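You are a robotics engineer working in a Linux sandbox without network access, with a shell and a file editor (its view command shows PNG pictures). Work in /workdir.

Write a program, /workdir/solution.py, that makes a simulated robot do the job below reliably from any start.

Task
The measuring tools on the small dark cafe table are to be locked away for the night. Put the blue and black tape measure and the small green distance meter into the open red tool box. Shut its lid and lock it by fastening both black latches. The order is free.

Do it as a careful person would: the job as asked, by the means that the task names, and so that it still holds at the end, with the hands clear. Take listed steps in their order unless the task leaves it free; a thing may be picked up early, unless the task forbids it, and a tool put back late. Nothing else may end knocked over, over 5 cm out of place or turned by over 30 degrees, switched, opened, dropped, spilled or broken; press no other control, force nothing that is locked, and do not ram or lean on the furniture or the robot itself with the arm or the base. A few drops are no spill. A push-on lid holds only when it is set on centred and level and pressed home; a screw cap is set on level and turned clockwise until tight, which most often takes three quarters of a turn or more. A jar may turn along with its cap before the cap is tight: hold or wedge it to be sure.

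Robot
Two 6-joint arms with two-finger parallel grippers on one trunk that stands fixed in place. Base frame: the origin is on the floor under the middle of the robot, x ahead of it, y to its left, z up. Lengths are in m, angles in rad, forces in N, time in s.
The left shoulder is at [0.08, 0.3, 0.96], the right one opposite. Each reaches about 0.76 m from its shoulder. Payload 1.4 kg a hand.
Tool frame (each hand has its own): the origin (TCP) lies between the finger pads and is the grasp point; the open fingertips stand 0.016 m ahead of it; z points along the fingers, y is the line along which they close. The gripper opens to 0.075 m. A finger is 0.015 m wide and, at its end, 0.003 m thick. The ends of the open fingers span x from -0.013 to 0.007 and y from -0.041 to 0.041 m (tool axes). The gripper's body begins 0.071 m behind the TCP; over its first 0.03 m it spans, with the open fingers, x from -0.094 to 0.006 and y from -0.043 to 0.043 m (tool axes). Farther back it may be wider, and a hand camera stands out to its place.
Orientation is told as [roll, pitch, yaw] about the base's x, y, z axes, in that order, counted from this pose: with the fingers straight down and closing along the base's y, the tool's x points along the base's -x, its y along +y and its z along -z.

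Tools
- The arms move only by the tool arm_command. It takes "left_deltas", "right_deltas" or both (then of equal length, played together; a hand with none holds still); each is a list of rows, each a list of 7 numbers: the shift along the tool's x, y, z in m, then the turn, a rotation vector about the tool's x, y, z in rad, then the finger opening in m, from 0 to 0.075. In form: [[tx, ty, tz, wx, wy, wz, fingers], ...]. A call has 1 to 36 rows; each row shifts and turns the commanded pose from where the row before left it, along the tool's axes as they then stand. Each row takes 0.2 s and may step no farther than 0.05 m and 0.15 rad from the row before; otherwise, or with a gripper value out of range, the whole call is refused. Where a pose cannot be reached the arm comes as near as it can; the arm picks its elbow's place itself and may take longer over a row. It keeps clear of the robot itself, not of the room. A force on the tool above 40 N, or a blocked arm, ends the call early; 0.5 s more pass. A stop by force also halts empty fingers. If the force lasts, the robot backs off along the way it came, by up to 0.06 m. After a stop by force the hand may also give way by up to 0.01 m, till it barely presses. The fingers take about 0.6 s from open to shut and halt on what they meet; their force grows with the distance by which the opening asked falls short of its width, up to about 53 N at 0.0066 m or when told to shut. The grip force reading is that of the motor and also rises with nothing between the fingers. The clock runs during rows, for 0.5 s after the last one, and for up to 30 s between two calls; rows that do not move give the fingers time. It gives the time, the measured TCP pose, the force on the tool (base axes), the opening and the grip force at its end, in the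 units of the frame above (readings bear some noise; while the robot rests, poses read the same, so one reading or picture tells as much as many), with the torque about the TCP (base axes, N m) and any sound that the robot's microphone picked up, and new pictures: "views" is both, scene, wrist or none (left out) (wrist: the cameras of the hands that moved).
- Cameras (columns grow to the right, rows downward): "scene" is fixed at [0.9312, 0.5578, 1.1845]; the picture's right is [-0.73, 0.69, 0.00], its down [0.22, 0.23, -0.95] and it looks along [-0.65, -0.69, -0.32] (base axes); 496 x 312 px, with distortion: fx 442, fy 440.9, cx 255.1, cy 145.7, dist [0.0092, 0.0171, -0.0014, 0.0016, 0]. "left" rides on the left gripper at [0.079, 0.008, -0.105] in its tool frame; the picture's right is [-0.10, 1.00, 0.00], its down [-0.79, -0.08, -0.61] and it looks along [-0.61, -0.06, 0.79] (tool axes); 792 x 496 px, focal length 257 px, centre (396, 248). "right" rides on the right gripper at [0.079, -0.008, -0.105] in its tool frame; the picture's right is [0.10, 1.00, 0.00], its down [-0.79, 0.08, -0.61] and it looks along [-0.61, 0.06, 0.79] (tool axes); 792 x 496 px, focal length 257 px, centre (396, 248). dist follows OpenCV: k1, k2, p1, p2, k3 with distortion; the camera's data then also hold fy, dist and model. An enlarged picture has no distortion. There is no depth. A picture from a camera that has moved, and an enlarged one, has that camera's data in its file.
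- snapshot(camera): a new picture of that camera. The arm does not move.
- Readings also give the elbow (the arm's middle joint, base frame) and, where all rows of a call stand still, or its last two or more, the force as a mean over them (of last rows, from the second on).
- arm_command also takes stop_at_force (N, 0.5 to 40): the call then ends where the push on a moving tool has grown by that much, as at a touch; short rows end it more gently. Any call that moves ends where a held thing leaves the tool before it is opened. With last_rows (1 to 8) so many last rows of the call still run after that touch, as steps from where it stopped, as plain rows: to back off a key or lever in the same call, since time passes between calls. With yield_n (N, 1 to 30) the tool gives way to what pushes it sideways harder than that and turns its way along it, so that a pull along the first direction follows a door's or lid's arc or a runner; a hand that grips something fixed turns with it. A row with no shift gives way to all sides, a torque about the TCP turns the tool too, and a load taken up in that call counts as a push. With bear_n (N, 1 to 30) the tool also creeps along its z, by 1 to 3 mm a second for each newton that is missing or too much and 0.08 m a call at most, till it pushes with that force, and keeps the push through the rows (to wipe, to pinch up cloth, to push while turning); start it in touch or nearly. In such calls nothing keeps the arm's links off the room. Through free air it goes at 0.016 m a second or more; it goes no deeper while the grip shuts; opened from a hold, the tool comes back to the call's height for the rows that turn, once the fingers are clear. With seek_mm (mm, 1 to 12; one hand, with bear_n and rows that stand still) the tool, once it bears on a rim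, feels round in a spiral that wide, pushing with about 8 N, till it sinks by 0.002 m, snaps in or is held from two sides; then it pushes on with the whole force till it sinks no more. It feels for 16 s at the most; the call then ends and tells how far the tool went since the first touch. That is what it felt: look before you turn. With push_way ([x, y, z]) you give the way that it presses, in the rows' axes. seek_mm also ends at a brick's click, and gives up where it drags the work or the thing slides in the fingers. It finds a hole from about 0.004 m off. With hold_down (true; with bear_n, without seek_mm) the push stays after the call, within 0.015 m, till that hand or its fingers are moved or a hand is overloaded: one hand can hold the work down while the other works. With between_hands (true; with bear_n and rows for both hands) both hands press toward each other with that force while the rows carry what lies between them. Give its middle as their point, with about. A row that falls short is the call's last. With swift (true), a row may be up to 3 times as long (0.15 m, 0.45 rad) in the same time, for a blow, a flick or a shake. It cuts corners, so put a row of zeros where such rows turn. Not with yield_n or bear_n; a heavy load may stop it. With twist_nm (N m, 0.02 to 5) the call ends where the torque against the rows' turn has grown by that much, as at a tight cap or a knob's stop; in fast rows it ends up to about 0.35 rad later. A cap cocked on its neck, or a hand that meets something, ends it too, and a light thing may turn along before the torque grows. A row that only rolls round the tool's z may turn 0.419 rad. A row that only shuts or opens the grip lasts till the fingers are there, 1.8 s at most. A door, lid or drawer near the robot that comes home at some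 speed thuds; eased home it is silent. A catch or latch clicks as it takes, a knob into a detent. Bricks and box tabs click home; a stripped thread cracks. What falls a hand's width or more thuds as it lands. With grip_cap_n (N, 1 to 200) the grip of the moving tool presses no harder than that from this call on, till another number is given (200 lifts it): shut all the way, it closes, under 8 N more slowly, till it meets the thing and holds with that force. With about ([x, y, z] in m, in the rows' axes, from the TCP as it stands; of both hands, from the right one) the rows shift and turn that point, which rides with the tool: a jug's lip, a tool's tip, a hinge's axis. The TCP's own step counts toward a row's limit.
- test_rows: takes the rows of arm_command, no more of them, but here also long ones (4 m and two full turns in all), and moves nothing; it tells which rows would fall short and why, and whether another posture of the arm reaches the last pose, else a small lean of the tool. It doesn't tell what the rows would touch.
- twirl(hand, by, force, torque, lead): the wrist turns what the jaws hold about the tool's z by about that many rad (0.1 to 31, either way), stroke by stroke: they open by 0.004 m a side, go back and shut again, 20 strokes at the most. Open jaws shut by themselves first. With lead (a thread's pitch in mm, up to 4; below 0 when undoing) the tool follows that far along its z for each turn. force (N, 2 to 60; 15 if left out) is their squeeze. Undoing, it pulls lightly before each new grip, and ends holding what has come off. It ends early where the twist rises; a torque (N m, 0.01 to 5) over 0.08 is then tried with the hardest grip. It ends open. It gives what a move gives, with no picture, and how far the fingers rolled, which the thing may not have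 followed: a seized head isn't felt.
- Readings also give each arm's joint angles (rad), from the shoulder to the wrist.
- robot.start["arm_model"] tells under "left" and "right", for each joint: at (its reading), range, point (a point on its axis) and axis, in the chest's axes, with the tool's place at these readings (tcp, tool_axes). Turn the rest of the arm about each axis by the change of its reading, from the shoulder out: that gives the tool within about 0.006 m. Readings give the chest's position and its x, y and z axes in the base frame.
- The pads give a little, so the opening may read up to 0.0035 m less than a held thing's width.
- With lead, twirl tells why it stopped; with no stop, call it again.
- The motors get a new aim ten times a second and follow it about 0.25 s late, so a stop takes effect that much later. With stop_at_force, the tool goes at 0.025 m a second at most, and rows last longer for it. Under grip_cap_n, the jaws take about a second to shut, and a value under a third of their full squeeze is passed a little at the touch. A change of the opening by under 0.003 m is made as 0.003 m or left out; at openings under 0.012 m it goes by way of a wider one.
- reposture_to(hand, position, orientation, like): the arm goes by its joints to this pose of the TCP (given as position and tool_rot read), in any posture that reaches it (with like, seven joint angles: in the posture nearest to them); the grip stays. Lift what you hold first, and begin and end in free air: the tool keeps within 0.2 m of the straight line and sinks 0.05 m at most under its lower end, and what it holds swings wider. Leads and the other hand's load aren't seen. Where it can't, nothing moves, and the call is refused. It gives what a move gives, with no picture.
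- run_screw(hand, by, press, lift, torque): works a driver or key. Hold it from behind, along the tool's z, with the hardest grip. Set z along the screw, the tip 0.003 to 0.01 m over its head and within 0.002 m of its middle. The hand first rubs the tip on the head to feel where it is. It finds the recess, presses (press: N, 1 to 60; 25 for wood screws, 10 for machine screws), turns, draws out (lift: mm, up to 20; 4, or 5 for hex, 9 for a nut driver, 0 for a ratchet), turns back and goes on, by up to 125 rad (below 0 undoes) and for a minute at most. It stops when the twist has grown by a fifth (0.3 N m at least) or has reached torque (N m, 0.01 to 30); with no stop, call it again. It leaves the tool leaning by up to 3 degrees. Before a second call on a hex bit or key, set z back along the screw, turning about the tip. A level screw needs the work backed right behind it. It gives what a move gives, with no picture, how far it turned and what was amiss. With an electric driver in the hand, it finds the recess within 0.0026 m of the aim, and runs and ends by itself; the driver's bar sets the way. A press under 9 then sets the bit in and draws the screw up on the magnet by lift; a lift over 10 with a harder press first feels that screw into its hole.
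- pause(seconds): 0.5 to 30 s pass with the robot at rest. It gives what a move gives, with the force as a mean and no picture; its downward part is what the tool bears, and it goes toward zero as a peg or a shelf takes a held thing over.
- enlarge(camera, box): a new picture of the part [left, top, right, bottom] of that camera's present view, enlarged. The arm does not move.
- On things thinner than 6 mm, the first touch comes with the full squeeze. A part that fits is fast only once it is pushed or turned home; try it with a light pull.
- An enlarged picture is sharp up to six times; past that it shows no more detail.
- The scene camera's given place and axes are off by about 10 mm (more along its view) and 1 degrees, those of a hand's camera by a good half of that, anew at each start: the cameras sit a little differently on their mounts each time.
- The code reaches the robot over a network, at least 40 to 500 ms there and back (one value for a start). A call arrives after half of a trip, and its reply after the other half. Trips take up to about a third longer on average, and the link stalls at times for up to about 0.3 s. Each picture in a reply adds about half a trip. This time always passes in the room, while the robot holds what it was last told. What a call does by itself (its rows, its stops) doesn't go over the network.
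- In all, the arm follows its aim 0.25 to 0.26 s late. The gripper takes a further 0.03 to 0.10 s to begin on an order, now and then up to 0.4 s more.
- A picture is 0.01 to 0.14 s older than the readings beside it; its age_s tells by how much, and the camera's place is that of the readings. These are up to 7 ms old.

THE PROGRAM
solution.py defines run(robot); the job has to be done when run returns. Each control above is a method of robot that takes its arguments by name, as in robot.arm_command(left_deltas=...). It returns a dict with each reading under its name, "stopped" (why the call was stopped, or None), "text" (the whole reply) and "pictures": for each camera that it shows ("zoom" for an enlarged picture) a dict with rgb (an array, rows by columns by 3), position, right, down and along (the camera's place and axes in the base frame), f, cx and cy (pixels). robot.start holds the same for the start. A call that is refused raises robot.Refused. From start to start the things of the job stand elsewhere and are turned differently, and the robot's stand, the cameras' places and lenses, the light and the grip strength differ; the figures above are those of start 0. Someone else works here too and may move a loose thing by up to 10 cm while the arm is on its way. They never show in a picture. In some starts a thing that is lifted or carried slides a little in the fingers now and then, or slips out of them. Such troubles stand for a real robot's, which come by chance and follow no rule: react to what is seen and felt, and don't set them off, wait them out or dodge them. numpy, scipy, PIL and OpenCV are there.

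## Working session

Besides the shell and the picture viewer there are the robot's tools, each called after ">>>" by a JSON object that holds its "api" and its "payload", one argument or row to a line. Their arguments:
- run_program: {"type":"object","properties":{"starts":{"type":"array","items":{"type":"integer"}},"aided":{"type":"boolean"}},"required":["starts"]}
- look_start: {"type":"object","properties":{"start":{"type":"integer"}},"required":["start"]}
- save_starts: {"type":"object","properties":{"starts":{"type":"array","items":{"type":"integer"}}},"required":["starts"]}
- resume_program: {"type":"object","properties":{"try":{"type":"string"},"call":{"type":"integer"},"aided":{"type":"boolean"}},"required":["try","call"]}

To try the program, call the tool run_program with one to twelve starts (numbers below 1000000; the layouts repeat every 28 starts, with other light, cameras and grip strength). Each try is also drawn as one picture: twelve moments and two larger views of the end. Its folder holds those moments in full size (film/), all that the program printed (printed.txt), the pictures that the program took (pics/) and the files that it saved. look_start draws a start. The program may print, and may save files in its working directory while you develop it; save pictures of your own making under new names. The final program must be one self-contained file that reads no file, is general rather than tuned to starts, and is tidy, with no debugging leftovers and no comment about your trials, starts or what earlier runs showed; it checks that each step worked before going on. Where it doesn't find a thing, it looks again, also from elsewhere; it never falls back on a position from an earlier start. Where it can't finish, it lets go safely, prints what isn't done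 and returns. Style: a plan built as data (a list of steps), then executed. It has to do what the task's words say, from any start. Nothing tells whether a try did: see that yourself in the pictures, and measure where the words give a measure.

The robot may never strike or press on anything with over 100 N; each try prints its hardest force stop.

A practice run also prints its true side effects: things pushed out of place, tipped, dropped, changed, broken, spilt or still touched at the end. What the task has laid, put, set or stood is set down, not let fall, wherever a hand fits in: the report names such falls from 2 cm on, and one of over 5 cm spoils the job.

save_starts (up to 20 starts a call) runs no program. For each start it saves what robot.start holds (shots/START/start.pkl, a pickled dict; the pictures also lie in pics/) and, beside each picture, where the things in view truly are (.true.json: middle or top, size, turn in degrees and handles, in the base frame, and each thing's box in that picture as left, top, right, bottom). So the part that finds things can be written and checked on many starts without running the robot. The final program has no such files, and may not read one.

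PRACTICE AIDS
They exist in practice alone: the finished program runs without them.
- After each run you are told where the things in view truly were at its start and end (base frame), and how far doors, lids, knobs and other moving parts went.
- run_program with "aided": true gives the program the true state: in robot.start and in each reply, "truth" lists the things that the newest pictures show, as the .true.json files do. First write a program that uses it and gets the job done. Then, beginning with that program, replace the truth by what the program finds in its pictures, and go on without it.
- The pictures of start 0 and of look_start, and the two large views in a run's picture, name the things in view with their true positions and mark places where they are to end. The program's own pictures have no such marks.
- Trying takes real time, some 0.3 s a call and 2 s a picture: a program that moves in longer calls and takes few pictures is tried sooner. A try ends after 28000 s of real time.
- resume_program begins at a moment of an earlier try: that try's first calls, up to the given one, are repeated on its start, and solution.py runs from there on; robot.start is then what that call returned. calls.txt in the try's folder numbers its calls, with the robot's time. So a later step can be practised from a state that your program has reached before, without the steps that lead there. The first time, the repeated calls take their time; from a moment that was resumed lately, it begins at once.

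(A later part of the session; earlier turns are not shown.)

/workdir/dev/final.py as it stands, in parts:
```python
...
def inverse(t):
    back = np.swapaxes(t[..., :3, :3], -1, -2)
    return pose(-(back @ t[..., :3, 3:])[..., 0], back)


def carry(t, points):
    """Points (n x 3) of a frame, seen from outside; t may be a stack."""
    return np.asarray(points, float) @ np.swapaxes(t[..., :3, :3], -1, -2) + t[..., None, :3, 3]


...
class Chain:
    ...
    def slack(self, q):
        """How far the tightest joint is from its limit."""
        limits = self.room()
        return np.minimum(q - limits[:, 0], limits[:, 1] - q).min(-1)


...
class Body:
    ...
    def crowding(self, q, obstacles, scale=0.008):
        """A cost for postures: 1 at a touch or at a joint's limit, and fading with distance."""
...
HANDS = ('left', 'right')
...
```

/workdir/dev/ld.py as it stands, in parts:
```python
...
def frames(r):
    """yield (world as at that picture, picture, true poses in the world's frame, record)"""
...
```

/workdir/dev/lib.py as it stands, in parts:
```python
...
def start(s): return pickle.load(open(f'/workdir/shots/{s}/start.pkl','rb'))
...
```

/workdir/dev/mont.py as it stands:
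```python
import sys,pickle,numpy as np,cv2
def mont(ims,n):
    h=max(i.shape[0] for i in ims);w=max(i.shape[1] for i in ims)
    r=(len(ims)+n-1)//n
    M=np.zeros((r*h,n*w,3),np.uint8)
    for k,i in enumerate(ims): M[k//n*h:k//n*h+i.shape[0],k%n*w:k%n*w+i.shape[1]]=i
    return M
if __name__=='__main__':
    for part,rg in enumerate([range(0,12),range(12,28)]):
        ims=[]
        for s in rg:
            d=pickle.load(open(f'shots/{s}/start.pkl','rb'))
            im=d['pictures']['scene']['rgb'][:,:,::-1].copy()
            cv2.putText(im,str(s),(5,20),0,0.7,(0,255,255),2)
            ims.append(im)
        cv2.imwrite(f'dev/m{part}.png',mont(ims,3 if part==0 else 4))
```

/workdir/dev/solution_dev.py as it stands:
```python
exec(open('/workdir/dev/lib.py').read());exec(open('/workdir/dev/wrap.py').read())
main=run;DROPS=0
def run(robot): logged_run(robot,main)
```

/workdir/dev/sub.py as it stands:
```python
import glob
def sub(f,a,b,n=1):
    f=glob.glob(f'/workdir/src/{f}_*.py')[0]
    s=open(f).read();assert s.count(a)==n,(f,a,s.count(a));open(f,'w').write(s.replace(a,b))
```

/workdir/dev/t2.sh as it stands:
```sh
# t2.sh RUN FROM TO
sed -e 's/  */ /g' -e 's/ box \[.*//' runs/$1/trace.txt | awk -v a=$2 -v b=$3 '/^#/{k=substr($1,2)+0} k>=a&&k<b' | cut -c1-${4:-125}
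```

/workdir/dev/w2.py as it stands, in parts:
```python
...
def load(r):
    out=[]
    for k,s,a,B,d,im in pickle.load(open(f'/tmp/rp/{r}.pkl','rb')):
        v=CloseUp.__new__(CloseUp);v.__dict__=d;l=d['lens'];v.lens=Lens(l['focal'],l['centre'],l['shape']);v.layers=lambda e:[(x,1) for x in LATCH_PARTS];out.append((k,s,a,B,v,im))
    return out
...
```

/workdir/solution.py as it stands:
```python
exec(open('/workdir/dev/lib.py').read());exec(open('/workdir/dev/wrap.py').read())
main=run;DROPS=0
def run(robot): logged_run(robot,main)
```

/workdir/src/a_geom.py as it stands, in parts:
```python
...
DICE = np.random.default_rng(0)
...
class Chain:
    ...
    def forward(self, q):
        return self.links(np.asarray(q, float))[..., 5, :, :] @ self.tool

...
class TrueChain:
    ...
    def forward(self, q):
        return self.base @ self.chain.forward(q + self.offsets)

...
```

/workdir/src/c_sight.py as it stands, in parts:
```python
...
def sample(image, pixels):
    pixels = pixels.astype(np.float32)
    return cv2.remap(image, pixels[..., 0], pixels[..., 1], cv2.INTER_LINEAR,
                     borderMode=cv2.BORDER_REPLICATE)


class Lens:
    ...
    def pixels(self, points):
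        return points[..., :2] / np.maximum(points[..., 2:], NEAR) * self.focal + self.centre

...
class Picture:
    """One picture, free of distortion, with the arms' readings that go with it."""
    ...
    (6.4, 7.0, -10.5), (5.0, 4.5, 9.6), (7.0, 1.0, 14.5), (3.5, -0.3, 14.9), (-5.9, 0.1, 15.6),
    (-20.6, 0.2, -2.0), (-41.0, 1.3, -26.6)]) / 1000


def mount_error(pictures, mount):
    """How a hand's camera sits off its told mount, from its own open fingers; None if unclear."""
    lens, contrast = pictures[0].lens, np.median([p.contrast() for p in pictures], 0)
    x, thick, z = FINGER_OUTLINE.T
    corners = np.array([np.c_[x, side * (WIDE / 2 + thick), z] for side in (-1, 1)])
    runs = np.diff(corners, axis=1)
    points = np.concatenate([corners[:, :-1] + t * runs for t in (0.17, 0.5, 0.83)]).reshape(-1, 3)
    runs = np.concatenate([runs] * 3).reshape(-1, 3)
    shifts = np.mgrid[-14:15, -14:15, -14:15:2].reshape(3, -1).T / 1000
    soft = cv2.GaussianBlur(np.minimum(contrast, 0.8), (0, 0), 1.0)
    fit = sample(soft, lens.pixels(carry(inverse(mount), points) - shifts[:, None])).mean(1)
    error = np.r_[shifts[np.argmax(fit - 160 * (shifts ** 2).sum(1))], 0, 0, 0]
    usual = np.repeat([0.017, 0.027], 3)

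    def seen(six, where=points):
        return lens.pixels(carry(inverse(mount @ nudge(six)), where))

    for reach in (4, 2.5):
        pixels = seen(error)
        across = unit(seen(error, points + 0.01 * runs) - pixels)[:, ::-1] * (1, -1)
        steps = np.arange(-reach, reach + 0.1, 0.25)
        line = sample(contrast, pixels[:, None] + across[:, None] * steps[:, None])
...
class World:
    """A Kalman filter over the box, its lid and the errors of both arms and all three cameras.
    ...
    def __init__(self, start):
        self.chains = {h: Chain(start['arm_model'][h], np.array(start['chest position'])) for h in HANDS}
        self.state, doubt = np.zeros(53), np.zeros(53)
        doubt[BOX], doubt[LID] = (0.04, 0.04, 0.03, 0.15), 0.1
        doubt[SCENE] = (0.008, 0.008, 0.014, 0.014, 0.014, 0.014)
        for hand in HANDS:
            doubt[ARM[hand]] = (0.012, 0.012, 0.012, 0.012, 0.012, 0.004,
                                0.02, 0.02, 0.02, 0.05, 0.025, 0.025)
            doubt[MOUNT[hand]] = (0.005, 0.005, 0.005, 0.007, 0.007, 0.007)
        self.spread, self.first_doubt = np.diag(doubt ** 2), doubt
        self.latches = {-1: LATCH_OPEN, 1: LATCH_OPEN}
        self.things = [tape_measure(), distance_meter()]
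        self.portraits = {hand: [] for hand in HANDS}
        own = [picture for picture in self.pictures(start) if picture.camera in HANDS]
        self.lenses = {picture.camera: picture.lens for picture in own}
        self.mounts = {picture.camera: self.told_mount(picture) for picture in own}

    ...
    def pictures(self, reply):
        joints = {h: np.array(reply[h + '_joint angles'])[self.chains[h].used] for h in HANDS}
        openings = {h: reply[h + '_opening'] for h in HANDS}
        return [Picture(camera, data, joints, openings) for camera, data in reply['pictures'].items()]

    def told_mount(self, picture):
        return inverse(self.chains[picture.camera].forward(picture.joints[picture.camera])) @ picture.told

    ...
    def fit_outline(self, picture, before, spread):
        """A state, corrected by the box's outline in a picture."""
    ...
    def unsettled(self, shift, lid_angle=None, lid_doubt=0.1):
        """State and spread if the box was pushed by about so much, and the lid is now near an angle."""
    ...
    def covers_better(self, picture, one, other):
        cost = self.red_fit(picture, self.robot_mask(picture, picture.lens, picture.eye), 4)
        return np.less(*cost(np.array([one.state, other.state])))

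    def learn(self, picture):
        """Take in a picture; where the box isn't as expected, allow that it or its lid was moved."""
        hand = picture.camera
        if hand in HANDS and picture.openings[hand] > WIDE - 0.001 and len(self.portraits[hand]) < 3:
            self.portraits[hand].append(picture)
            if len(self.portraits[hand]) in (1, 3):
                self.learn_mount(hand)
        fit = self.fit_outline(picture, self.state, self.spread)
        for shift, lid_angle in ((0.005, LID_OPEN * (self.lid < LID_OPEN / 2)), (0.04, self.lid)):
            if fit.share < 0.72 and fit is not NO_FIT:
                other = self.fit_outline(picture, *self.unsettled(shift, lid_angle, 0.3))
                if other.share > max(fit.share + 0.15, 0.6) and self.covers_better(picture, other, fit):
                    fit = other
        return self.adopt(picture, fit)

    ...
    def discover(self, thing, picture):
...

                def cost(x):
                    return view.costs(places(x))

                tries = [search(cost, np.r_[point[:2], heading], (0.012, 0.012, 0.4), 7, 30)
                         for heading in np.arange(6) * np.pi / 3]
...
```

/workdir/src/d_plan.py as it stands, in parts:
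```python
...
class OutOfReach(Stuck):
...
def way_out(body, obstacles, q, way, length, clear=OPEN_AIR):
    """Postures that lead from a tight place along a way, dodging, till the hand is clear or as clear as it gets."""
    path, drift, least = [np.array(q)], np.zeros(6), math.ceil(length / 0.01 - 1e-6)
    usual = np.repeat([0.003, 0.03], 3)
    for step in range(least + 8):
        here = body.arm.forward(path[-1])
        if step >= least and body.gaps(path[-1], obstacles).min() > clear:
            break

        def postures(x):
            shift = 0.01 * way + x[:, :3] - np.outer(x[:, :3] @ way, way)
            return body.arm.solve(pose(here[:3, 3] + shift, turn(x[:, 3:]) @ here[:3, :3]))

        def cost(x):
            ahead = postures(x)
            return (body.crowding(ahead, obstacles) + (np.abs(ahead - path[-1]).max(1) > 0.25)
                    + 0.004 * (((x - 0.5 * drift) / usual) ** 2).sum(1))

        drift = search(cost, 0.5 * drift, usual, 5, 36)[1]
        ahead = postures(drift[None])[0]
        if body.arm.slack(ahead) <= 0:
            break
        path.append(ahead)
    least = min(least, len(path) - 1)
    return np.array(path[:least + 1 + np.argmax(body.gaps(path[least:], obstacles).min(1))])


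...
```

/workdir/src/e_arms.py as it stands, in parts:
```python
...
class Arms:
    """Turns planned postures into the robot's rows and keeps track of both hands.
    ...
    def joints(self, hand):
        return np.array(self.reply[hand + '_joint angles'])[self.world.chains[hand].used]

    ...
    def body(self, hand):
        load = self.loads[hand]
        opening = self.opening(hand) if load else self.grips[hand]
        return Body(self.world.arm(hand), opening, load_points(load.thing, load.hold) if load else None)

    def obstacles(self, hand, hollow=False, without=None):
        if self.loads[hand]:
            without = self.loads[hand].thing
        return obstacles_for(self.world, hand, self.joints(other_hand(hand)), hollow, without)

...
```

View /workdir/dev/m.png

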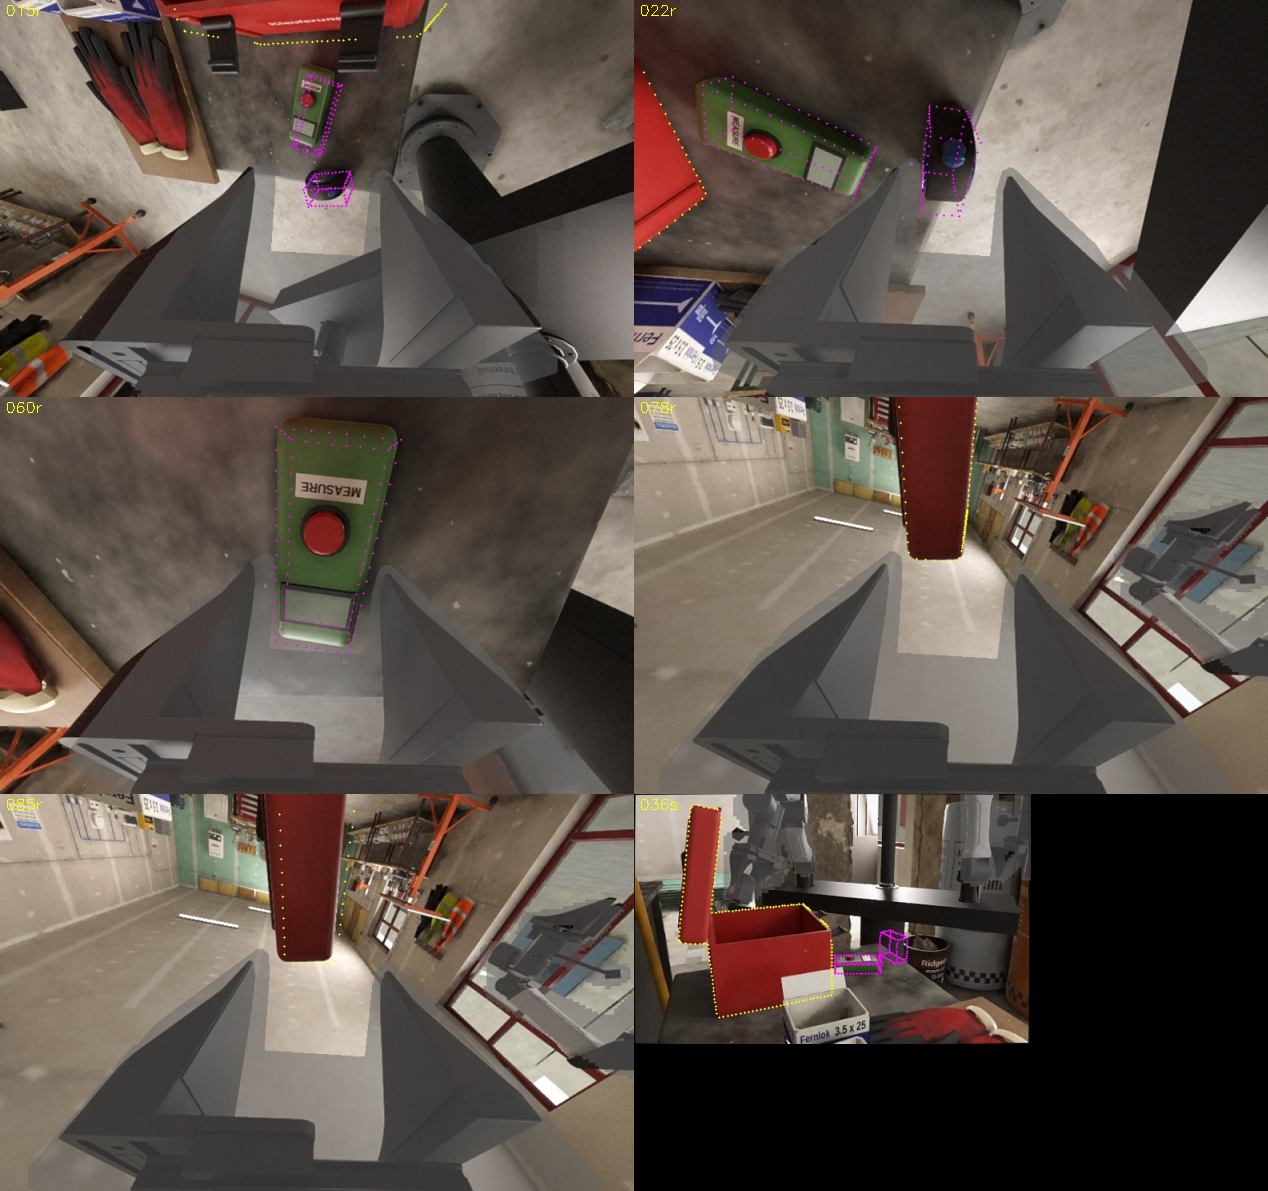

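```bash
cd /workdir; export OMP_NUM_THREADS=1 OPENBLAS_NUM_THREADS=1; cat > dev/q1.py <<'E'
exec(open('/workdir/dev/lib.py').read())
d='/workdir/runs/'+sys.argv[1]
L=pickle.load(open(d+'/log.pkl','rb'));F=pickle.load(open(d+'/frames.pkl','rb'))
S=L[0][2]
for c,p in S['pictures'].items(): print(c,{k:(v if np.size(v)<8 else np.shape(v)) for k,v in p.items() if k not in('position','right','down','along')})
W=World(S)
for h in HANDS: print(h,'told',W.mounts[h][:3,3]*1000,W.mounts[h][:3,2])
for f in F:
    if f['cam']=='right': s=f['state'];print(f['k'],f['fitted'],'M',(s[MOUNT['right']]*1000).round(),'A',(s[ARM['right']]*1000).round())
for h in HANDS:
    P=[]
    for k,(n,kw,r) in enumerate(L):
        if n=='arm_command' or n=='start': last=r
        if (n=='snapshot' and kw['camera']==h or n=='start') and last[h+'_opening']>.074:
            p=[p for p in W.pictures({**last,'pictures':r['pictures']}) if p.camera==h][0];P.append(p)
            e=mount_error([p],W.told_mount(p));print(h,k,None if e is None else (e*1000).round(1))
            if len(P)>6: break
    for n in (3,7):
        e=mount_error(P[-n:],W.told_mount(p));print(h,'of',n,None if e is None else (e*1000).round(1))
E
python3 dev/q1.py 029_start2015
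```

```text
scene {'f': 397.7, 'cx': 255.1, 'cy': 145.7, 'fy': 396.8, 'dist': array([ 0.01,  0.02, -0.  ,  0.  ,  0.  ]), 'model': 'radial', 'age_s': 0.11, 'rgb': (312, 496, 3)}
right {'f': 257.0, 'cx': 396.0, 'cy': 248.0, 'age_s': 0.023, 'rgb': (496, 792, 3)}
left {'f': 257.0, 'cx': 396.0, 'cy': 248.0, 'age_s': 0.03, 'rgb': (496, 792, 3)}
left told [  79.18    8.53 -104.63] [-0.61 -0.06  0.79]
right told [  78.15   -7.68 -104.93] [-0.61  0.06  0.79]
11 True M [ 3.  0.  5. -2.  0.  0.] A [  7.   0.  -0.   1.   2.   0.   5.   2.  -3. -18. -10.  -9.]
13 True M [ 1.  4.  9. -9. -1. -1.] A [  7.  -2.  -2.  -6.  -4.  -0. -11.   4.  -5.  -1. -35. -23.]
15 False M [-6.  2.  3. -9.  5.  0.] A [ 10.   5.  -1.  -5.  -5.  -1. -22.  -1.  -1.   6. -41. -34.]
17 True M [-6.  1.  4. -8.  4. -1.] A [ 13.   3.  -2.  -9. -16.  -1. -13.  -9.  10.   4. -43. -16.]
19 True M [ -6.   2.   5. -10.   1.  -2.] A [ 11.   3.  -4.  -9. -13.  -0. -11. -10.  -2.  14. -42. -16.]
22 True M [ -6.   2.   5. -10.   1.  -2.] A [ 11.   3.  -4.  -9. -13.  -0. -10.  -9.  -2.  14. -42. -16.]
24 True M [ -6.   2.   5. -10.   1.  -2.] A [ 11.   3.  -4. -10. -14.  -0. -10.  -9.  -2.  14. -43. -15.]
26 False M [ -6.   2.   5. -10.   1.  -2.] A [ 11.   3.  -4. -10. -14.  -0. -10.  -9.  -2.  14. -43. -15.]
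28 False M [ -6.   2.   5. -10.   1.  -2.] A [ 11.   3.  -4. -10. -14.  -0. -10.  -9.  -2.  14. -43. -15.]
30 False M [ -6.   2.   5. -10.   1.  -2.] A [ 11.   3.  -4. -10. -14.  -0. -10.  -9.  -2.  14. -43. -15.]
34 False M [ -6.   2.   5. -10.   1.  -2.] A [ 11.   3.  -4. -10. -14.  -0. -10.  -9.  -2.  14. -43. -15.]
40 True M [-5.  2.  8. -9.  2. -3.] A [  3.  -2.   1.  -4.  -1.  -1. -12.  25. -25.  -8. -32. -25.]
49 True M [ -5.   2.   8. -10.   2.  -4.] A [  3.  -2.   0.   1.  -4.  -1. -13.  31. -27.  -6. -32. -25.]
52 False M [ -5.   2.   8. -10.   2.  -4.] A [  3.  -2.   0.   1.  -4.  -1. -13.  31. -27.  -6. -32. -25.]
54 False M [ -5.   2.   8. -10.   2.  -4.] A [  3.  -2.   0.   1.  -4.  -1. -13.  31. -27.  -6. -32. -25.]
56 False M [ -5.   2.   8. -10.   2.  -4.] A [  3.  -2.   0.   1.  -4.  -1. -13.  31. -27.  -6. -32. -25.]
58 False M [ -5.   2.   8. -10.   2.  -4.] A [  3.  -2.   0.   1.  -4.  -1. -13.  31. -27.  -6. -32. -25.]
60 False M [ -5.   2.   8. -10.   2.  -4.] A [  3.  -2.   0.   1.  -4.  -1. -13.  31. -27.  -6. -32. -25.]
65 True M [ -5.   4.  10. -10.   3.  -4.] A [  2.  -3.   1.   2.  -5.  -1. -13.  31. -19. -13. -31. -26.]
74 True M [-3.  3. 11. -8.  3. -7.] A [  1.  -4.   4.   1.  -8.  -1. -17.  31.  -8. -24. -35. -25.]
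78 True M [-3.  4. 12. -9.  3. -7.] A [  1.  -4.   5.  -7. -10.  -1. -19.  29.  -9. -24. -43. -27.]
81 True M [-4.  4. 12. -9.  3. -6.] A [  1.  -4.   5. -10. -11.  -1. -21.  28.  -9. -24. -46. -27.]
85 False M [-4.  4. 12. -9.  3. -6.] A [  1.  -4.   5. -10. -11.  -1. -21.  28. -10. -24. -46. -27.]
91 False M [-4.  4. 12. -9.  3. -6.] A [  1.  -4.   5. -10. -11.  -1. -21.  28. -10. -24. -46. -28.]
left 0 [-1.1  3.2 -5.1  7.3 -7.6 -1.5]
left 3 [-1.9 -0.2 -4.4 -3.2 -6.5  6.7]
left 5 [-2.1 -0.8 -3.6 -7.3  2.6  2.8]
left 7 [-1.9  0.9 -3.9 -1.2 -1.   0.4]
left of 3 [-1.5  0.7 -3.9 -2.9 -3.3  1.7]
left of 7 [-1.9  0.8 -3.9 -1.9 -0.8  0.6]
right 0 [ -4.1   0.2   3.2  -3.4 -29.8  14.5]
right 11 [  3.7   0.5   6.6 -13.5  -5.4   0.6]
right 13 [-11.4   0.1   0.1 -14.    8.9   3.3]
right 15 [ 0.7  1.6 13.5  4.8  3.8  0.3]
right 17 [ 6.4  1.7 -7.  -8.2  2.7 -5.3]
right 19 [-1.4  5.   5.6 -1.8  4.   0.4]
right 52 [-7.9  1.3  4.3 -7.5  6.  -1.6]
right of 3 [ 8.9  1.9 -4.1 -8.8 -5.1 -2.5]
right of 7 [ 11.4   3.4  -6.5 -10.7 -20.   11. ]
```

```bash
cd /workdir; export OMP_NUM_THREADS=1 OPENBLAS_NUM_THREADS=1; cat > dev/q2.py <<'E'
exec(open('/workdir/dev/lib.py').read())
d='/workdir/runs/'+sys.argv[1];h=sys.argv[2]
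L=pickle.load(open(d+'/log.pkl','rb'));S=L[0][2];W=World(S)
P=[]
for k,(n,kw,r) in enumerate(L):
    if n=='arm_command' or n=='start': last=r
    if (n=='snapshot' and kw['camera']==h or n=='start') and last[h+'_opening']>.074:
        P.append([p for p in W.pictures({**last,'pictures':r['pictures']}) if p.camera==h][0])
P=P[:9];mount=W.told_mount(P[0]);lens=P[0].lens
contrast=np.median([p.contrast() for p in P],0)
x,thick,z=FINGER_OUTLINE.T
corners=np.array([np.c_[x,side*(WIDE/2+thick),z] for side in(-1,1)]);runs=np.diff(corners,axis=1)
points=np.concatenate([corners[:,:-1]+t*runs for t in(.17,.5,.83)]).reshape(-1,3)
shifts=np.mgrid[-25:26,-25:26,-34:35:2].reshape(3,-1).T/1000
soft=cv2.GaussianBlur(np.minimum(contrast,.8),(0,0),1.)
fit=np.concatenate([sample(soft,lens.pixels(carry(inverse(mount),points)-s[:,None])).mean(1) for s in np.array_split(shifts,8)])
for k in np.argsort(-fit)[:6]: print(shifts[k]*1000,fit[k])
im=np.median([p.rgb for p in P],0).astype(np.uint8)[:,:,::-1].copy();im=cv2.convertScaleAbs(im,alpha=2.0)
for s,c in((shifts[np.argmax(fit)],(0,255,0)),(np.zeros(3),(0,0,255))):
    for q in lens.pixels(carry(inverse(mount),points)-s): cv2.circle(im,tuple(q.round().astype(int)),1,c,-1)
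cv2.imwrite('/workdir/dev/m.png',cv2.resize(im[170:],None,fx=1.5,fy=1.5))
E
python3 dev/q2.py 029_start2015 right
```

```text
[-2. -2. 24.] 0.69938415
[-2. -1. 22.] 0.68933386
[-3. -1. 22.] 0.6638637
[-3. -2. 24.] 0.66313654
[-2. -1. 24.] 0.6400579
[-2. -3. 26.] 0.63335645
```

View /workdir/dev/m.png

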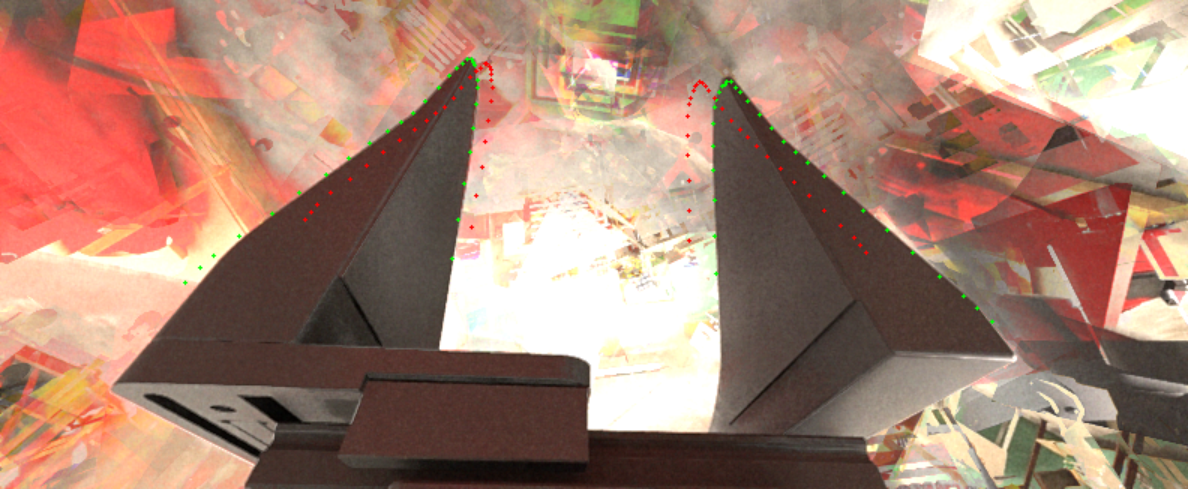

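```bash
cd /workdir; export OMP_NUM_THREADS=1 OPENBLAS_NUM_THREADS=1; cat > dev/q3.py <<'E'
# gathers, for each start that was run, a few pictures of the open fingers of each hand
exec(open('/workdir/dev/lib.py').read())
import os
out={}
for d in sorted(glob.glob('/workdir/runs/0*')):
    s=int(d.split('start')[1])
    if s in out: continue
    try:
        e={}
        for h in HANDS:
            fs=sorted(glob.glob(f'{d}/pics/*_{h}.png'))[:4]
            if len(fs)==4: e[h]=fs
        out[s]=e
    except Exception as x: print(d,x)
json.dump(out,open('/workdir/dev/portraits.json','w'));print(len(out))
E
python3 dev/q3.py; cat > dev/q4.py <<'E'
exec(open('/workdir/dev/lib.py').read())
W=World(start(0));out={}
class P:
    def __init__(s,f): s.rgb=cv2.imread(f)[:,:,::-1].copy();s.lens=W.lenses['left']
    contrast=Picture.contrast
x,thick,z=FINGER_OUTLINE.T
corners=np.array([np.c_[x,side*(WIDE/2+thick),z] for side in(-1,1)]);runs=np.diff(corners,axis=1)
points=np.concatenate([corners[:,:-1]+t*runs for t in(.17,.5,.83)]).reshape(-1,3)
shifts=np.mgrid[-22:23,-22:23,-36:37:2].reshape(3,-1).T/1000
for s,e in json.load(open('/workdir/dev/portraits.json')).items():
    for h,fs in e.items():
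        c=np.median([P(f).contrast() for f in fs],0);soft=cv2.GaussianBlur(np.minimum(c,.8),(0,0),1.)
        fit=np.concatenate([sample(soft,W.lenses[h].pixels(carry(inverse(W.mounts[h]),points)-q[:,None])).mean(1) for q in np.array_split(shifts,4)])
        out[s,h]=np.r_[shifts[np.argmax(fit)]*1000,fit.max()]
A=np.array(list(out.values()));print(len(A),'mean',A.mean(0),'sd',A.std(0),'max',np.abs(A).max(0),'minfit',np.sort(A[:,3])[:6])
print(np.sort(A[:,2]).astype(int))
for k,v in out.items():
    if np.abs(v[:3]).max()>=14: print(k,v)
pickle.dump(out,open('/workdir/dev/mounts.pkl','wb'))
E
time python3 dev/q4.py
```

```text
65
128 mean [ 0.64 -0.47  1.7   0.74] sd [3.58 3.58 7.14 0.03] max [ 9.    9.   24.    0.78] minfit [0.65 0.66 0.67 0.68 0.69 0.69]
[-14 -14 -14 -12 -12 -10 -10 -10  -8  -8  -8  -8  -6  -6  -6  -6  -6  -6  -4  -4  -4  -4  -4  -4  -4  -4  -4  -4  -4  -4  -4  -4  -4  -4  -4  -2  -2  -2  -2  -2  -2  -2  -2  -2   0   0   0
   0   0   0   0   0   0   0   0   0   0   0   0   0   2   2   2   2   2   2   2   2   2   2   2   2   2   2   2   4   4   4   4   4   4   4   4   4   4   4   4   4   4   4   4   4   4   6
   6   6   6   6   6   6   6   8   8   8   8   8   8   8   8   8   8   8   8   8  10  10  12  12  14  14  14  16  16  16  18  18  20  24]
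('1006', 'left') [ 3.   -2.   16.    0.69]
('64', 'left') [  5.    0.  -14.    0.7]
('68', 'left') [ 0.   -3.   16.    0.72]
('80', 'right') [-3.   -2.   14.    0.76]
('124', 'right') [-1.   -3.   16.    0.76]
('135', 'left') [  6.    -4.   -14.     0.73]
('65', 'left') [ 2.    4.   14.    0.74]
('147', 'left') [  0.     0.   -14.     0.75]
('2006', 'right') [ 0.    1.   18.    0.73]
('2013', 'left') [ 4.   -1.   20.    0.69]
('2013', 'right') [-6.    2.   14.    0.75]
('2015', 'right') [-1.    0.   24.    0.69]
('2016', 'left') [-4.    1.   18.    0.69]
real	0m21.968s
user	0m20.099s
sys	0m3.078s
```

```bash
cd /workdir; tail -n +70 runs/028_start2011/calls.txt | awk '{printf "%s:%s%s ",$1,$2,substr($4,1,1)}'; echo; ls runs/028_start2011/pics | grep png | tr '\n' ' '; echo; grep -h "MOVED red" runs/*/trace.txt | head; sh dev/t2.sh 029_start2011 74 100 110 | grep "^#"
```

```text
70:152.4a 71:154.4a 72:161.6a 73:166.4a 74:166.7s 75:167.3s 76:170.4a 77:172.9a 78:173.2s 79:175.0a 80:176.4a 81:183.8a 82:185.8a 83:188.0a 84:189.4a 85:194.3a 86:194.6s 87:200.0a 88:200.2s 89:201.6a 90:203.9a 91:205.7a 92:207.5a 93:209.6a 94:209.9s 95:211.6a 96:216.3a 97:216.6s 98:225.5a 99:225.8s 100:231.1a 101:231.3s 102:233.1a 103:235.5a 104:237.2a 105:239.0a 106:241.0a 107:241.2s 108:243.0a 109:244.6a 110:249.5a 111:249.8s 112:252.0a 113:253.8a 114:257.9a 115:261.8a 
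000_left.png 000_right.png 000_scene.png 001_scene.png 003_left.png 006_left.png 009_left.png 015_right.png 017_right.png 020_right.png 023_right.png 026_right.png 028_right.png 030_right.png 033_right.png 040_right.png 051_right.png 057_right.png 060_right.png 063_right.png 065_right.png 067_right.png 074_right.png 085_right.png 089_right.png 095_right.png 096_scene.png 100_scene.png 110_left.png 112_left.png 119_left.png 122_left.png 125_left.png 128_left.png 134_left.png 139_left.png 
#74 t164 r n6 p[ 36.76 -33.89 97.62] F[ 1.2 0. -1.4] o0.0748 <fasten/hold_box> e[0 0 1] 0
#75 t165 r n1 p[ 36.7 -33.93 97.64] F[ 1.8 -0.6 -0.9] o0.0 <fasten/hold_box>
#76 t173 r n31 p[ 52.95 -17.87 99.89] F[-6.6 -0.8 -3.1] o0.0 <fasten/hold_box>
#77 t175 r n6 p[ 53. -18.01 95.08] F[10.9 1.7 3.7] o0.0 <fasten/hold_box> e[0 0 0] 0
#78 t177 r n7 p[ 52.89 -17.79 94.77] F[ 2.8 -1.9 10.1] o0.0 <fasten/hold_box>
#79 t178 l n1 p[22.6 40.35 98.11] F[-0.6 -1.3 -0.8] o0.0 <fasten>
#80 t183 l n16 p[38.47 9.57 84.73] F[1. 0.3 1.9] o0.0 <fasten>
#81 look left True [64. 0.98 0.73]
#82 t189 l n23 p[42.38 6.09 89.16] F[ 2.6 -1.4 -2.9] o0.0 heard: click <fasten> e[2 0 0] 0
#83 look left True [52. 0.94 3.65]
#84 t191 l n2 p[42.28 6.25 89.25] F[ 2.3 -1.7 -2.3] o0.0 <fasten/press_latch> e[ 0 -1 1] 0
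#85 t193 l n8 p[44.57 4.17 89.41] F[-1.3 1.5 2.4] o0.0 <fasten/press_latch> e[2 0 3] 1
#86 t195 l n5 p[44.78 4.1 89.66] F[-4.5 3.6 -1.2] o0.0 <fasten/press_latch>
#87 t197 l n5 p[44.76 4.18 89.61] F[ 1.6 -0.9 -1.2] o0.0 <fasten/press_latch>
#88 t199 l n7 p[42.31 6.37 89.16] F[ 1.7 -1.5 -0.6] o0.0 <fasten/press_latch> e[1 1 0] 0
#89 look left True [52. 0.96 0.63]
#90 t201 l n4 p[40.29 8.61 89.04] F[ 2.5 -2.3 -3.3] o0.0 <fasten> e[ 0 1 -1] 0
#91 t206 l n16 p[ 52.67 12.01 100.94] F[-1.2 -0.2 -2.3] o0.0 <inspect_latch/look_from>
#92 look left True [120. 0.88 1.35]
#93 t211 l n14 p[30.01 -0.2 84.47] F[0.9 1. 2. ] o0.0 <fasten>
#94 look left True [60. 0.93 2.62]
#95 t218 l n29 p[32.37 -3.91 90.12] F[ 2.5 -3. -1.8] o0.0 <fasten> e[ 0 -3 2] 1
#96 look left True [68. 0.84 1.24]
#97 t219 l n2 p[32.42 -3.71 89.95] F[ 4.2 -2.7 -0.2] o0.0 <fasten/press_latch> e[0 0 0] 0
#98 t222 l n8 p[34.5 -5.78 89.89] F[-3.2 1.7 0.6] o0.0 <fasten/press_latch> e[-1 0 0] 0
#99 t224 l n6 p[35.14 -6.08 90.67] F[-2.5 2.8 -0.6] o0.0 heard: click <fasten/press_latch>
```

```bash
cd /workdir; export OMP_NUM_THREADS=1 OPENBLAS_NUM_THREADS=1; cat > dev/q5.py <<'E'
exec(open('/workdir/dev/lib.py').read())
for d in sys.argv[1:]:
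  d='/workdir/runs/'+d
  S=pickle.load(open(d+'/log.pkl','rb'))[0][2];F=pickle.load(open(d+'/frames.pkl','rb'))
  f=[f for f in F if f['cam']=='scene' and f['state'][4]<.1][0]
  W=World(S);W.state=f['state'].copy()
  for t,p in zip(W.things,f['poses']): t.pose=p
  class R:
    start=f['reply']
  A=Arms(R,W);h='right';q0=A.joints(h);print(d[-12:],q0)
  for n in range(25):
    q=q0+DICE.normal(0,.012,6)
    path=way_out(A.body(h),A.obstacles(h),q,-W.arm(h).forward(q)[:3,2],0.)
    j=np.abs(np.diff(path,axis=0))
    if len(j) and j.max()>.2: print('  out',len(path),j.max(0),path[np.argmax(j.max(1))])
  print('  last',len(path),path[-1])
E
python3 dev/q5.py 029_start2011 026_start163 026_start143; sed -n 170,196p src/a_geom.py
```

```text
29_start2011 [-0.35  0.07  2.87 -0.89  0.21 -1.97]
  out 9 [0.05 0.07 0.06 0.21 0.07 0.04] [-0.52 -0.    2.82 -0.6   0.12 -1.96]
  out 9 [0.06 0.1  0.04 0.22 0.09 0.04] [-0.56 -0.07  2.76 -0.47  0.14 -1.95]
  out 9 [0.05 0.11 0.04 0.24 0.07 0.05] [-0.57 -0.06  2.76 -0.49  0.18 -1.93]
  out 9 [0.06 0.08 0.06 0.24 0.08 0.04] [-0.44  0.06  2.84 -0.69  0.13 -1.98]
  out 4 [0.06 0.1  0.02 0.24 0.09 0.11] [-0.46  0.24  2.86 -1.19  0.1  -1.88]
  out 9 [0.06 0.11 0.04 0.21 0.1  0.03] [-0.47  0.08  2.8  -0.77  0.1  -2.  ]
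  out 9 [0.05 0.09 0.05 0.22 0.08 0.05] [-0.55 -0.07  2.74 -0.35  0.14 -1.95]
  out 9 [0.05 0.06 0.05 0.2  0.06 0.04] [-0.35  0.07  2.89 -0.9   0.2  -1.97]
  out 9 [0.06 0.1  0.05 0.25 0.08 0.08] [-0.6   0.04  2.74 -0.44  0.17 -1.94]
  out 9 [0.06 0.07 0.04 0.2  0.07 0.03] [-0.56  0.01  2.78 -0.61  0.14 -1.97]
  out 9 [0.05 0.04 0.06 0.23 0.05 0.04] [-0.34  0.07  2.87 -0.91  0.21 -1.97]
  out 9 [0.05 0.08 0.04 0.2  0.07 0.03] [-0.56 -0.15  2.73 -0.34  0.15 -1.94]
  last 8 [-0.59 -0.34  2.65  0.07  0.27 -1.94]
026_start163 [-0.37  0.06  2.85 -0.81  0.2  -2.03]
  out 9 [0.05 0.11 0.04 0.25 0.08 0.05] [-0.58 -0.11  2.75 -0.43  0.18 -1.97]
  out 9 [0.05 0.11 0.05 0.25 0.07 0.06] [-0.46  0.09  2.8  -0.87  0.13 -1.94]
  out 9 [0.05 0.08 0.05 0.22 0.06 0.07] [-0.55 -0.02  2.74 -0.42  0.17 -1.98]
  out 9 [0.05 0.1  0.05 0.2  0.06 0.05] [-0.55  0.05  2.75 -0.56  0.1  -1.97]
  out 9 [0.05 0.1  0.07 0.23 0.05 0.07] [-0.47  0.06  2.79 -0.75  0.1  -1.97]
  out 9 [0.05 0.07 0.05 0.2  0.05 0.03] [-0.56 -0.02  2.73 -0.38  0.17 -1.95]
  out 9 [0.05 0.11 0.05 0.24 0.1  0.05] [-0.58 -0.06  2.73 -0.34  0.14 -1.97]
  out 9 [0.06 0.09 0.05 0.21 0.1  0.09] [-0.47  0.1   2.84 -0.82  0.09 -1.96]
  out 9 [0.06 0.1  0.05 0.22 0.1  0.03] [-0.55  0.05  2.76 -0.6   0.17 -1.97]
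  out 9 [0.05 0.06 0.06 0.23 0.05 0.1 ] [-0.58  0.07  2.74 -0.46  0.18 -1.9 ]
  out 9 [0.05 0.11 0.06 0.21 0.07 0.08] [-0.55 -0.13  2.76 -0.32  0.21 -1.99]
  out 9 [0.05 0.09 0.05 0.21 0.04 0.09] [-0.49  0.04  2.81 -0.62  0.1  -1.98]
  out 3 [0.06 0.42 0.59 2.37 0.08 4.01] [-0.43  0.17  2.87 -0.92  0.12 -2.01]
  out 9 [0.06 0.36 0.6  2.63 0.09 3.87] [-0.48  0.28  2.87 -1.16  0.07 -1.94]
  out 9 [0.05 0.09 0.05 0.23 0.06 0.05] [-0.56 -0.09  2.71 -0.35  0.19 -1.95]
  out 9 [0.06 0.1  0.04 0.24 0.09 0.09] [-0.55 -0.02  2.72 -0.41  0.15 -1.95]
  out 9 [0.05 0.1  0.05 0.25 0.08 0.08] [-0.4   0.08  2.81 -0.81  0.11 -1.95]
  out 9 [0.05 0.08 0.04 0.24 0.07 0.1 ] [-0.61  0.1   2.76 -0.55  0.16 -1.99]
  out 9 [0.05 0.08 0.05 0.22 0.06 0.09] [-0.52  0.06  2.76 -0.62  0.12 -1.95]
  last 9 [-0.69 -0.19  2.62  0.12  0.19 -1.93]
026_start143 [-0.4   0.08  2.82 -0.69  0.11 -2.04]
  out 8 [0.05 0.07 0.07 0.24 0.05 0.05] [-0.47  0.06  2.77 -0.49  0.11 -2.  ]
  out 9 [0.04 0.12 0.06 0.24 0.09 0.05] [-0.51  0.01  2.76 -0.49  0.09 -1.99]
  out 7 [0.04 0.11 0.07 0.25 0.06 0.05] [-0.47  0.06  2.83 -0.67  0.08 -1.99]
  out 9 [0.05 0.12 0.06 0.24 0.09 0.05] [-0.59  0.13  2.78 -0.71  0.08 -2.01]
  out 6 [0.04 0.08 0.07 0.21 0.02 0.05] [-0.45 -0.01  2.81 -0.52  0.12 -2.01]
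  out 9 [0.04 0.11 0.04 0.23 0.1  0.07] [-0.56  0.05  2.72 -0.48  0.13 -1.98]
  out 8 [0.04 0.07 0.05 0.2  0.04 0.06] [-0.45  0.08  2.8  -0.67  0.09 -2.  ]
  out 8 [0.05 0.07 0.06 0.24 0.05 0.1 ] [-0.45  0.08  2.81 -0.76  0.07 -1.96]
  out 9 [0.04 0.06 0.06 0.2  0.07 0.03] [-0.45  0.06  2.77 -0.51  0.1  -2.  ]
  out 9 [0.05 0.07 0.06 0.22 0.05 0.05] [-0.49  0.09  2.76 -0.58  0.1  -1.98]
  out 9 [0.06 0.09 0.05 0.24 0.06 0.04] [-0.55  0.04  2.71 -0.4   0.14 -1.96]
  out 9 [0.05 0.05 0.07 0.24 0.04 0.06] [-0.46  0.11  2.81 -0.67  0.09 -1.98]
  out 9 [0.04 0.05 0.08 0.21 0.04 0.08] [-0.5  -0.07  2.74 -0.28  0.18 -1.95]
  out 9 [0.04 0.08 0.06 0.2  0.05 0.05] [-0.54  0.14  2.74 -0.6   0.08 -2.  ]
  out 9 [0.04 0.09 0.07 0.22 0.07 0.04] [-0.48  0.01  2.79 -0.49  0.09 -1.99]
  out 9 [0.04 0.08 0.06 0.2  0.04 0.11] [-0.48  0.08  2.77 -0.54  0.09 -2.  ]
  out 9 [0.05 0.06 0.07 0.21 0.04 0.13] [-0.52  0.09  2.73 -0.49  0.12 -1.95]
  out 9 [0.05 0.09 0.06 0.22 0.05 0.06] [-0.45  0.12  2.81 -0.75  0.08 -1.97]
  out 9 [0.05 0.1  0.05 0.24 0.08 0.06] [-0.55 -0.05  2.72 -0.42  0.18 -1.96]
  last 9 [-0.67 -0.16  2.58  0.22  0.19 -1.91]
        self.points = np.array([spot(link, p) for link, p in zip(links, self.points)])
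        self.tool = links[5] @ self.tool
        self.wrist = self.points[5] + self.axes[5] * ((self.points[4] - self.points[5]) @ self.axes[5])

    def links(self, q):
        """How each link has moved from the reference posture: (..., 6, 4, 4)."""
        out, total = [], np.eye(4)
        for i, (axis, point) in enumerate(zip(self.axes, self.points)):
            rotation = about(axis, q[..., i])
            total = total @ pose(point - rotation @ point, rotation)
            out.append(total)
        return np.stack(out, -3)

    def forward(self, q):
        return self.links(np.asarray(q, float))[..., 5, :, :] @ self.tool

    def solve(self, t):
        """Elbow-up joint angles for tool poses; the elbow's goes below zero out of reach."""
        moved = t @ inverse(self.tool)
        wrist = spot(moved, self.wrist) - self.points[0]
        heading = np.arctan2(wrist[..., 1], wrist[..., 0])
        rotation = about(Z, -heading) @ moved[..., :3, :3]
        pointing = rotation @ self.tool[:3, 2]
        pitch = np.arctan2(pointing[..., 0], pointing[..., 2]) % (2 * np.pi)
        pitch = np.where(pitch > 1.6 * np.pi, pitch - 2 * np.pi, pitch)
        swing = np.arccos(np.clip(pointing[..., 1] * self.tool[1, 2], -1, 1))
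        shoulder = self.points[1] - self.points[0]
```

```bash
cd /workdir/dev; export OMP_NUM_THREADS=1 OPENBLAS_NUM_THREADS=1; cat > q6.py <<'E'
exec(open('/workdir/dev/lib.py').read())
W=World(start(0));ref=pickle.load(open('/workdir/dev/mounts.pkl','rb'))
class P:
    def __init__(s,f): s.rgb=cv2.imread(f)[:,:,::-1].copy();s.lens=W.lenses['left']
    contrast=Picture.contrast
R={1:[],3:[]}
for s,e in json.load(open('/workdir/dev/portraits.json')).items():
    for h,fs in e.items():
        for n in R:
            m=mount_error([P(f) for f in fs[1:1+n]],W.mounts[h])
            R[n].append(np.full(6,np.nan) if m is None else m*1000-np.r_[ref[s,h][:3],0,0,0])
            if m is None or np.abs(R[n][-1][:3]).max()>5: print(n,s,h,ref[s,h][:3],R[n][-1].round())
for n,A in R.items(): A=np.array(A);print(n,'none',np.isnan(A[:,0]).sum(),'mean',np.nanmean(A,0),'sd',np.nanstd(A,0))
E
python3 q6.py; python3 - <<'E'
from sub import sub
sub('c',"""    shifts = np.mgrid[-14:15, -14:15, -14:15:2].reshape(3, -1).T / 1000
""","""    shifts = np.mgrid[-13:14, -13:14, -30:31:2].reshape(3, -1).T / 1000
""")
sub('c',"fit - 160 * (shifts ** 2).sum(1))]","fit - 0.004 * ((shifts / MOUNT_DOUBT[:3]) ** 2).sum(1))]")
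sub('c',"    usual = np.repeat([0.017, 0.027], 3)\n","    usual = 4 * MOUNT_DOUBT\n")
sub('c',"""(-41.0, 1.3, -26.6)]) / 1000
""","""(-41.0, 1.3, -26.6)]) / 1000
MOUNT_DOUBT = np.array([0.004, 0.004, 0.008, 0.007, 0.007, 0.007])
""")
sub('c',"doubt[MOUNT[hand]] = (0.005, 0.005, 0.005, 0.007, 0.007, 0.007)","doubt[MOUNT[hand]] = MOUNT_DOUBT")
sub('c',"""        for shift, lid_angle in ((0.005, LID_OPEN * (self.lid < LID_OPEN / 2)), (0.04, self.lid)):
            if fit.share < 0.72 and fit is not NO_FIT:
                other = self.fit_outline(picture, *self.unsettled(shift, lid_angle, 0.3))
                if other.share > max(fit.share + 0.15, 0.6) and self.covers_better(picture, other, fit):
                    fit = other
""","""        flipped = LID_OPEN * (self.lid < LID_OPEN / 2)
        for shift, lid_angle, least_marks in ((0.005, flipped, 0), (0.04, self.lid, 90)):
            if fit.share < 0.72 and fit is not NO_FIT:
                other = self.fit_outline(picture, *self.unsettled(shift, lid_angle, 0.3))
                if (other.share > max(fit.share + 0.15, 0.6) and other.marks > least_marks
                        and self.covers_better(picture, other, fit)):
                    fit = other
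""")
sub('d',"""        def cost(x):
            ahead = postures(x)
            return (body.crowding(ahead, obstacles) + (np.abs(ahead - path[-1]).max(1) > 0.25)
""","""        def jumps(q):
            return np.abs(q - path[-1]).max(-1) > 0.25

        def cost(x):
            ahead = postures(x)
            return (body.crowding(ahead, obstacles) + 40 * jumps(ahead)
""")
sub('d',"        if body.arm.slack(ahead) <= 0:\n","        if body.arm.slack(ahead) <= 0 or jumps(ahead):\n")
E
echo new; python3 q6.py; sed -i 's/>.2: print/>.26: print/' q5.py; python3 q5.py 029_start2011 026_start163 026_start143
```

```text
1 2003 left [-9.  2.  8.] [-1.  1. -5. -6.  5.  2.]
3 2013 left [ 4. -1. 20.] [-3.  2. -6.  0. 13. -7.]
1 2015 right [-1.  0. 24.] [ -7.   3. -24.  -6.  -4.   1.]
3 2015 right [-1.  0. 24.] [  9.   3. -30. -13.  -0.   4.]
1 none 0 mean [-0.26  0.   -0.45 -2.41  0.94  0.31] sd [1.26 0.64 2.36 3.97 7.1  3.91]
3 none 0 mean [-0.07 -0.14 -0.22 -2.08  0.79  0.03] sd [1.11 0.62 2.82 3.86 4.8  3.06]
new
1 none 0 mean [-0.11 -0.09 -0.15 -2.53  0.42  0.71] sd [1.09 0.57 0.98 4.12 7.18 4.19]
3 none 0 mean [-0.09 -0.2   0.12 -2.08  0.5   0.27] sd [0.73 0.53 0.76 3.78 4.92 2.98]
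29_start2011 [-0.35  0.07  2.87 -0.89  0.21 -1.97]
  last 8 [-0.59 -0.34  2.65  0.07  0.27 -1.94]
026_start163 [-0.37  0.06  2.85 -0.81  0.2  -2.03]
  last 9 [-0.63 -0.11  2.67 -0.13  0.21 -1.92]
026_start143 [-0.4   0.08  2.82 -0.69  0.11 -2.04]
  last 9 [-0.66 -0.13  2.61  0.12  0.21 -1.94]
```

```bash
cd /workdir/dev; python3 - <<'E'
from sub import sub
sub('c',"(0.04, self.lid, 90)):","(0.04, self.lid, 90 * (hand in HANDS))):")
E
python3 build.py /tmp/check.py; cmp solution_dev.py ../solution.py
```

```text
2118 lines
once: ['run', 'numpy']
attrs never read: set()
unused in paint_balls {'canvas'}
unused in wish {'q'}
unused in wish {'q'}
no docstring: ['cost']
```

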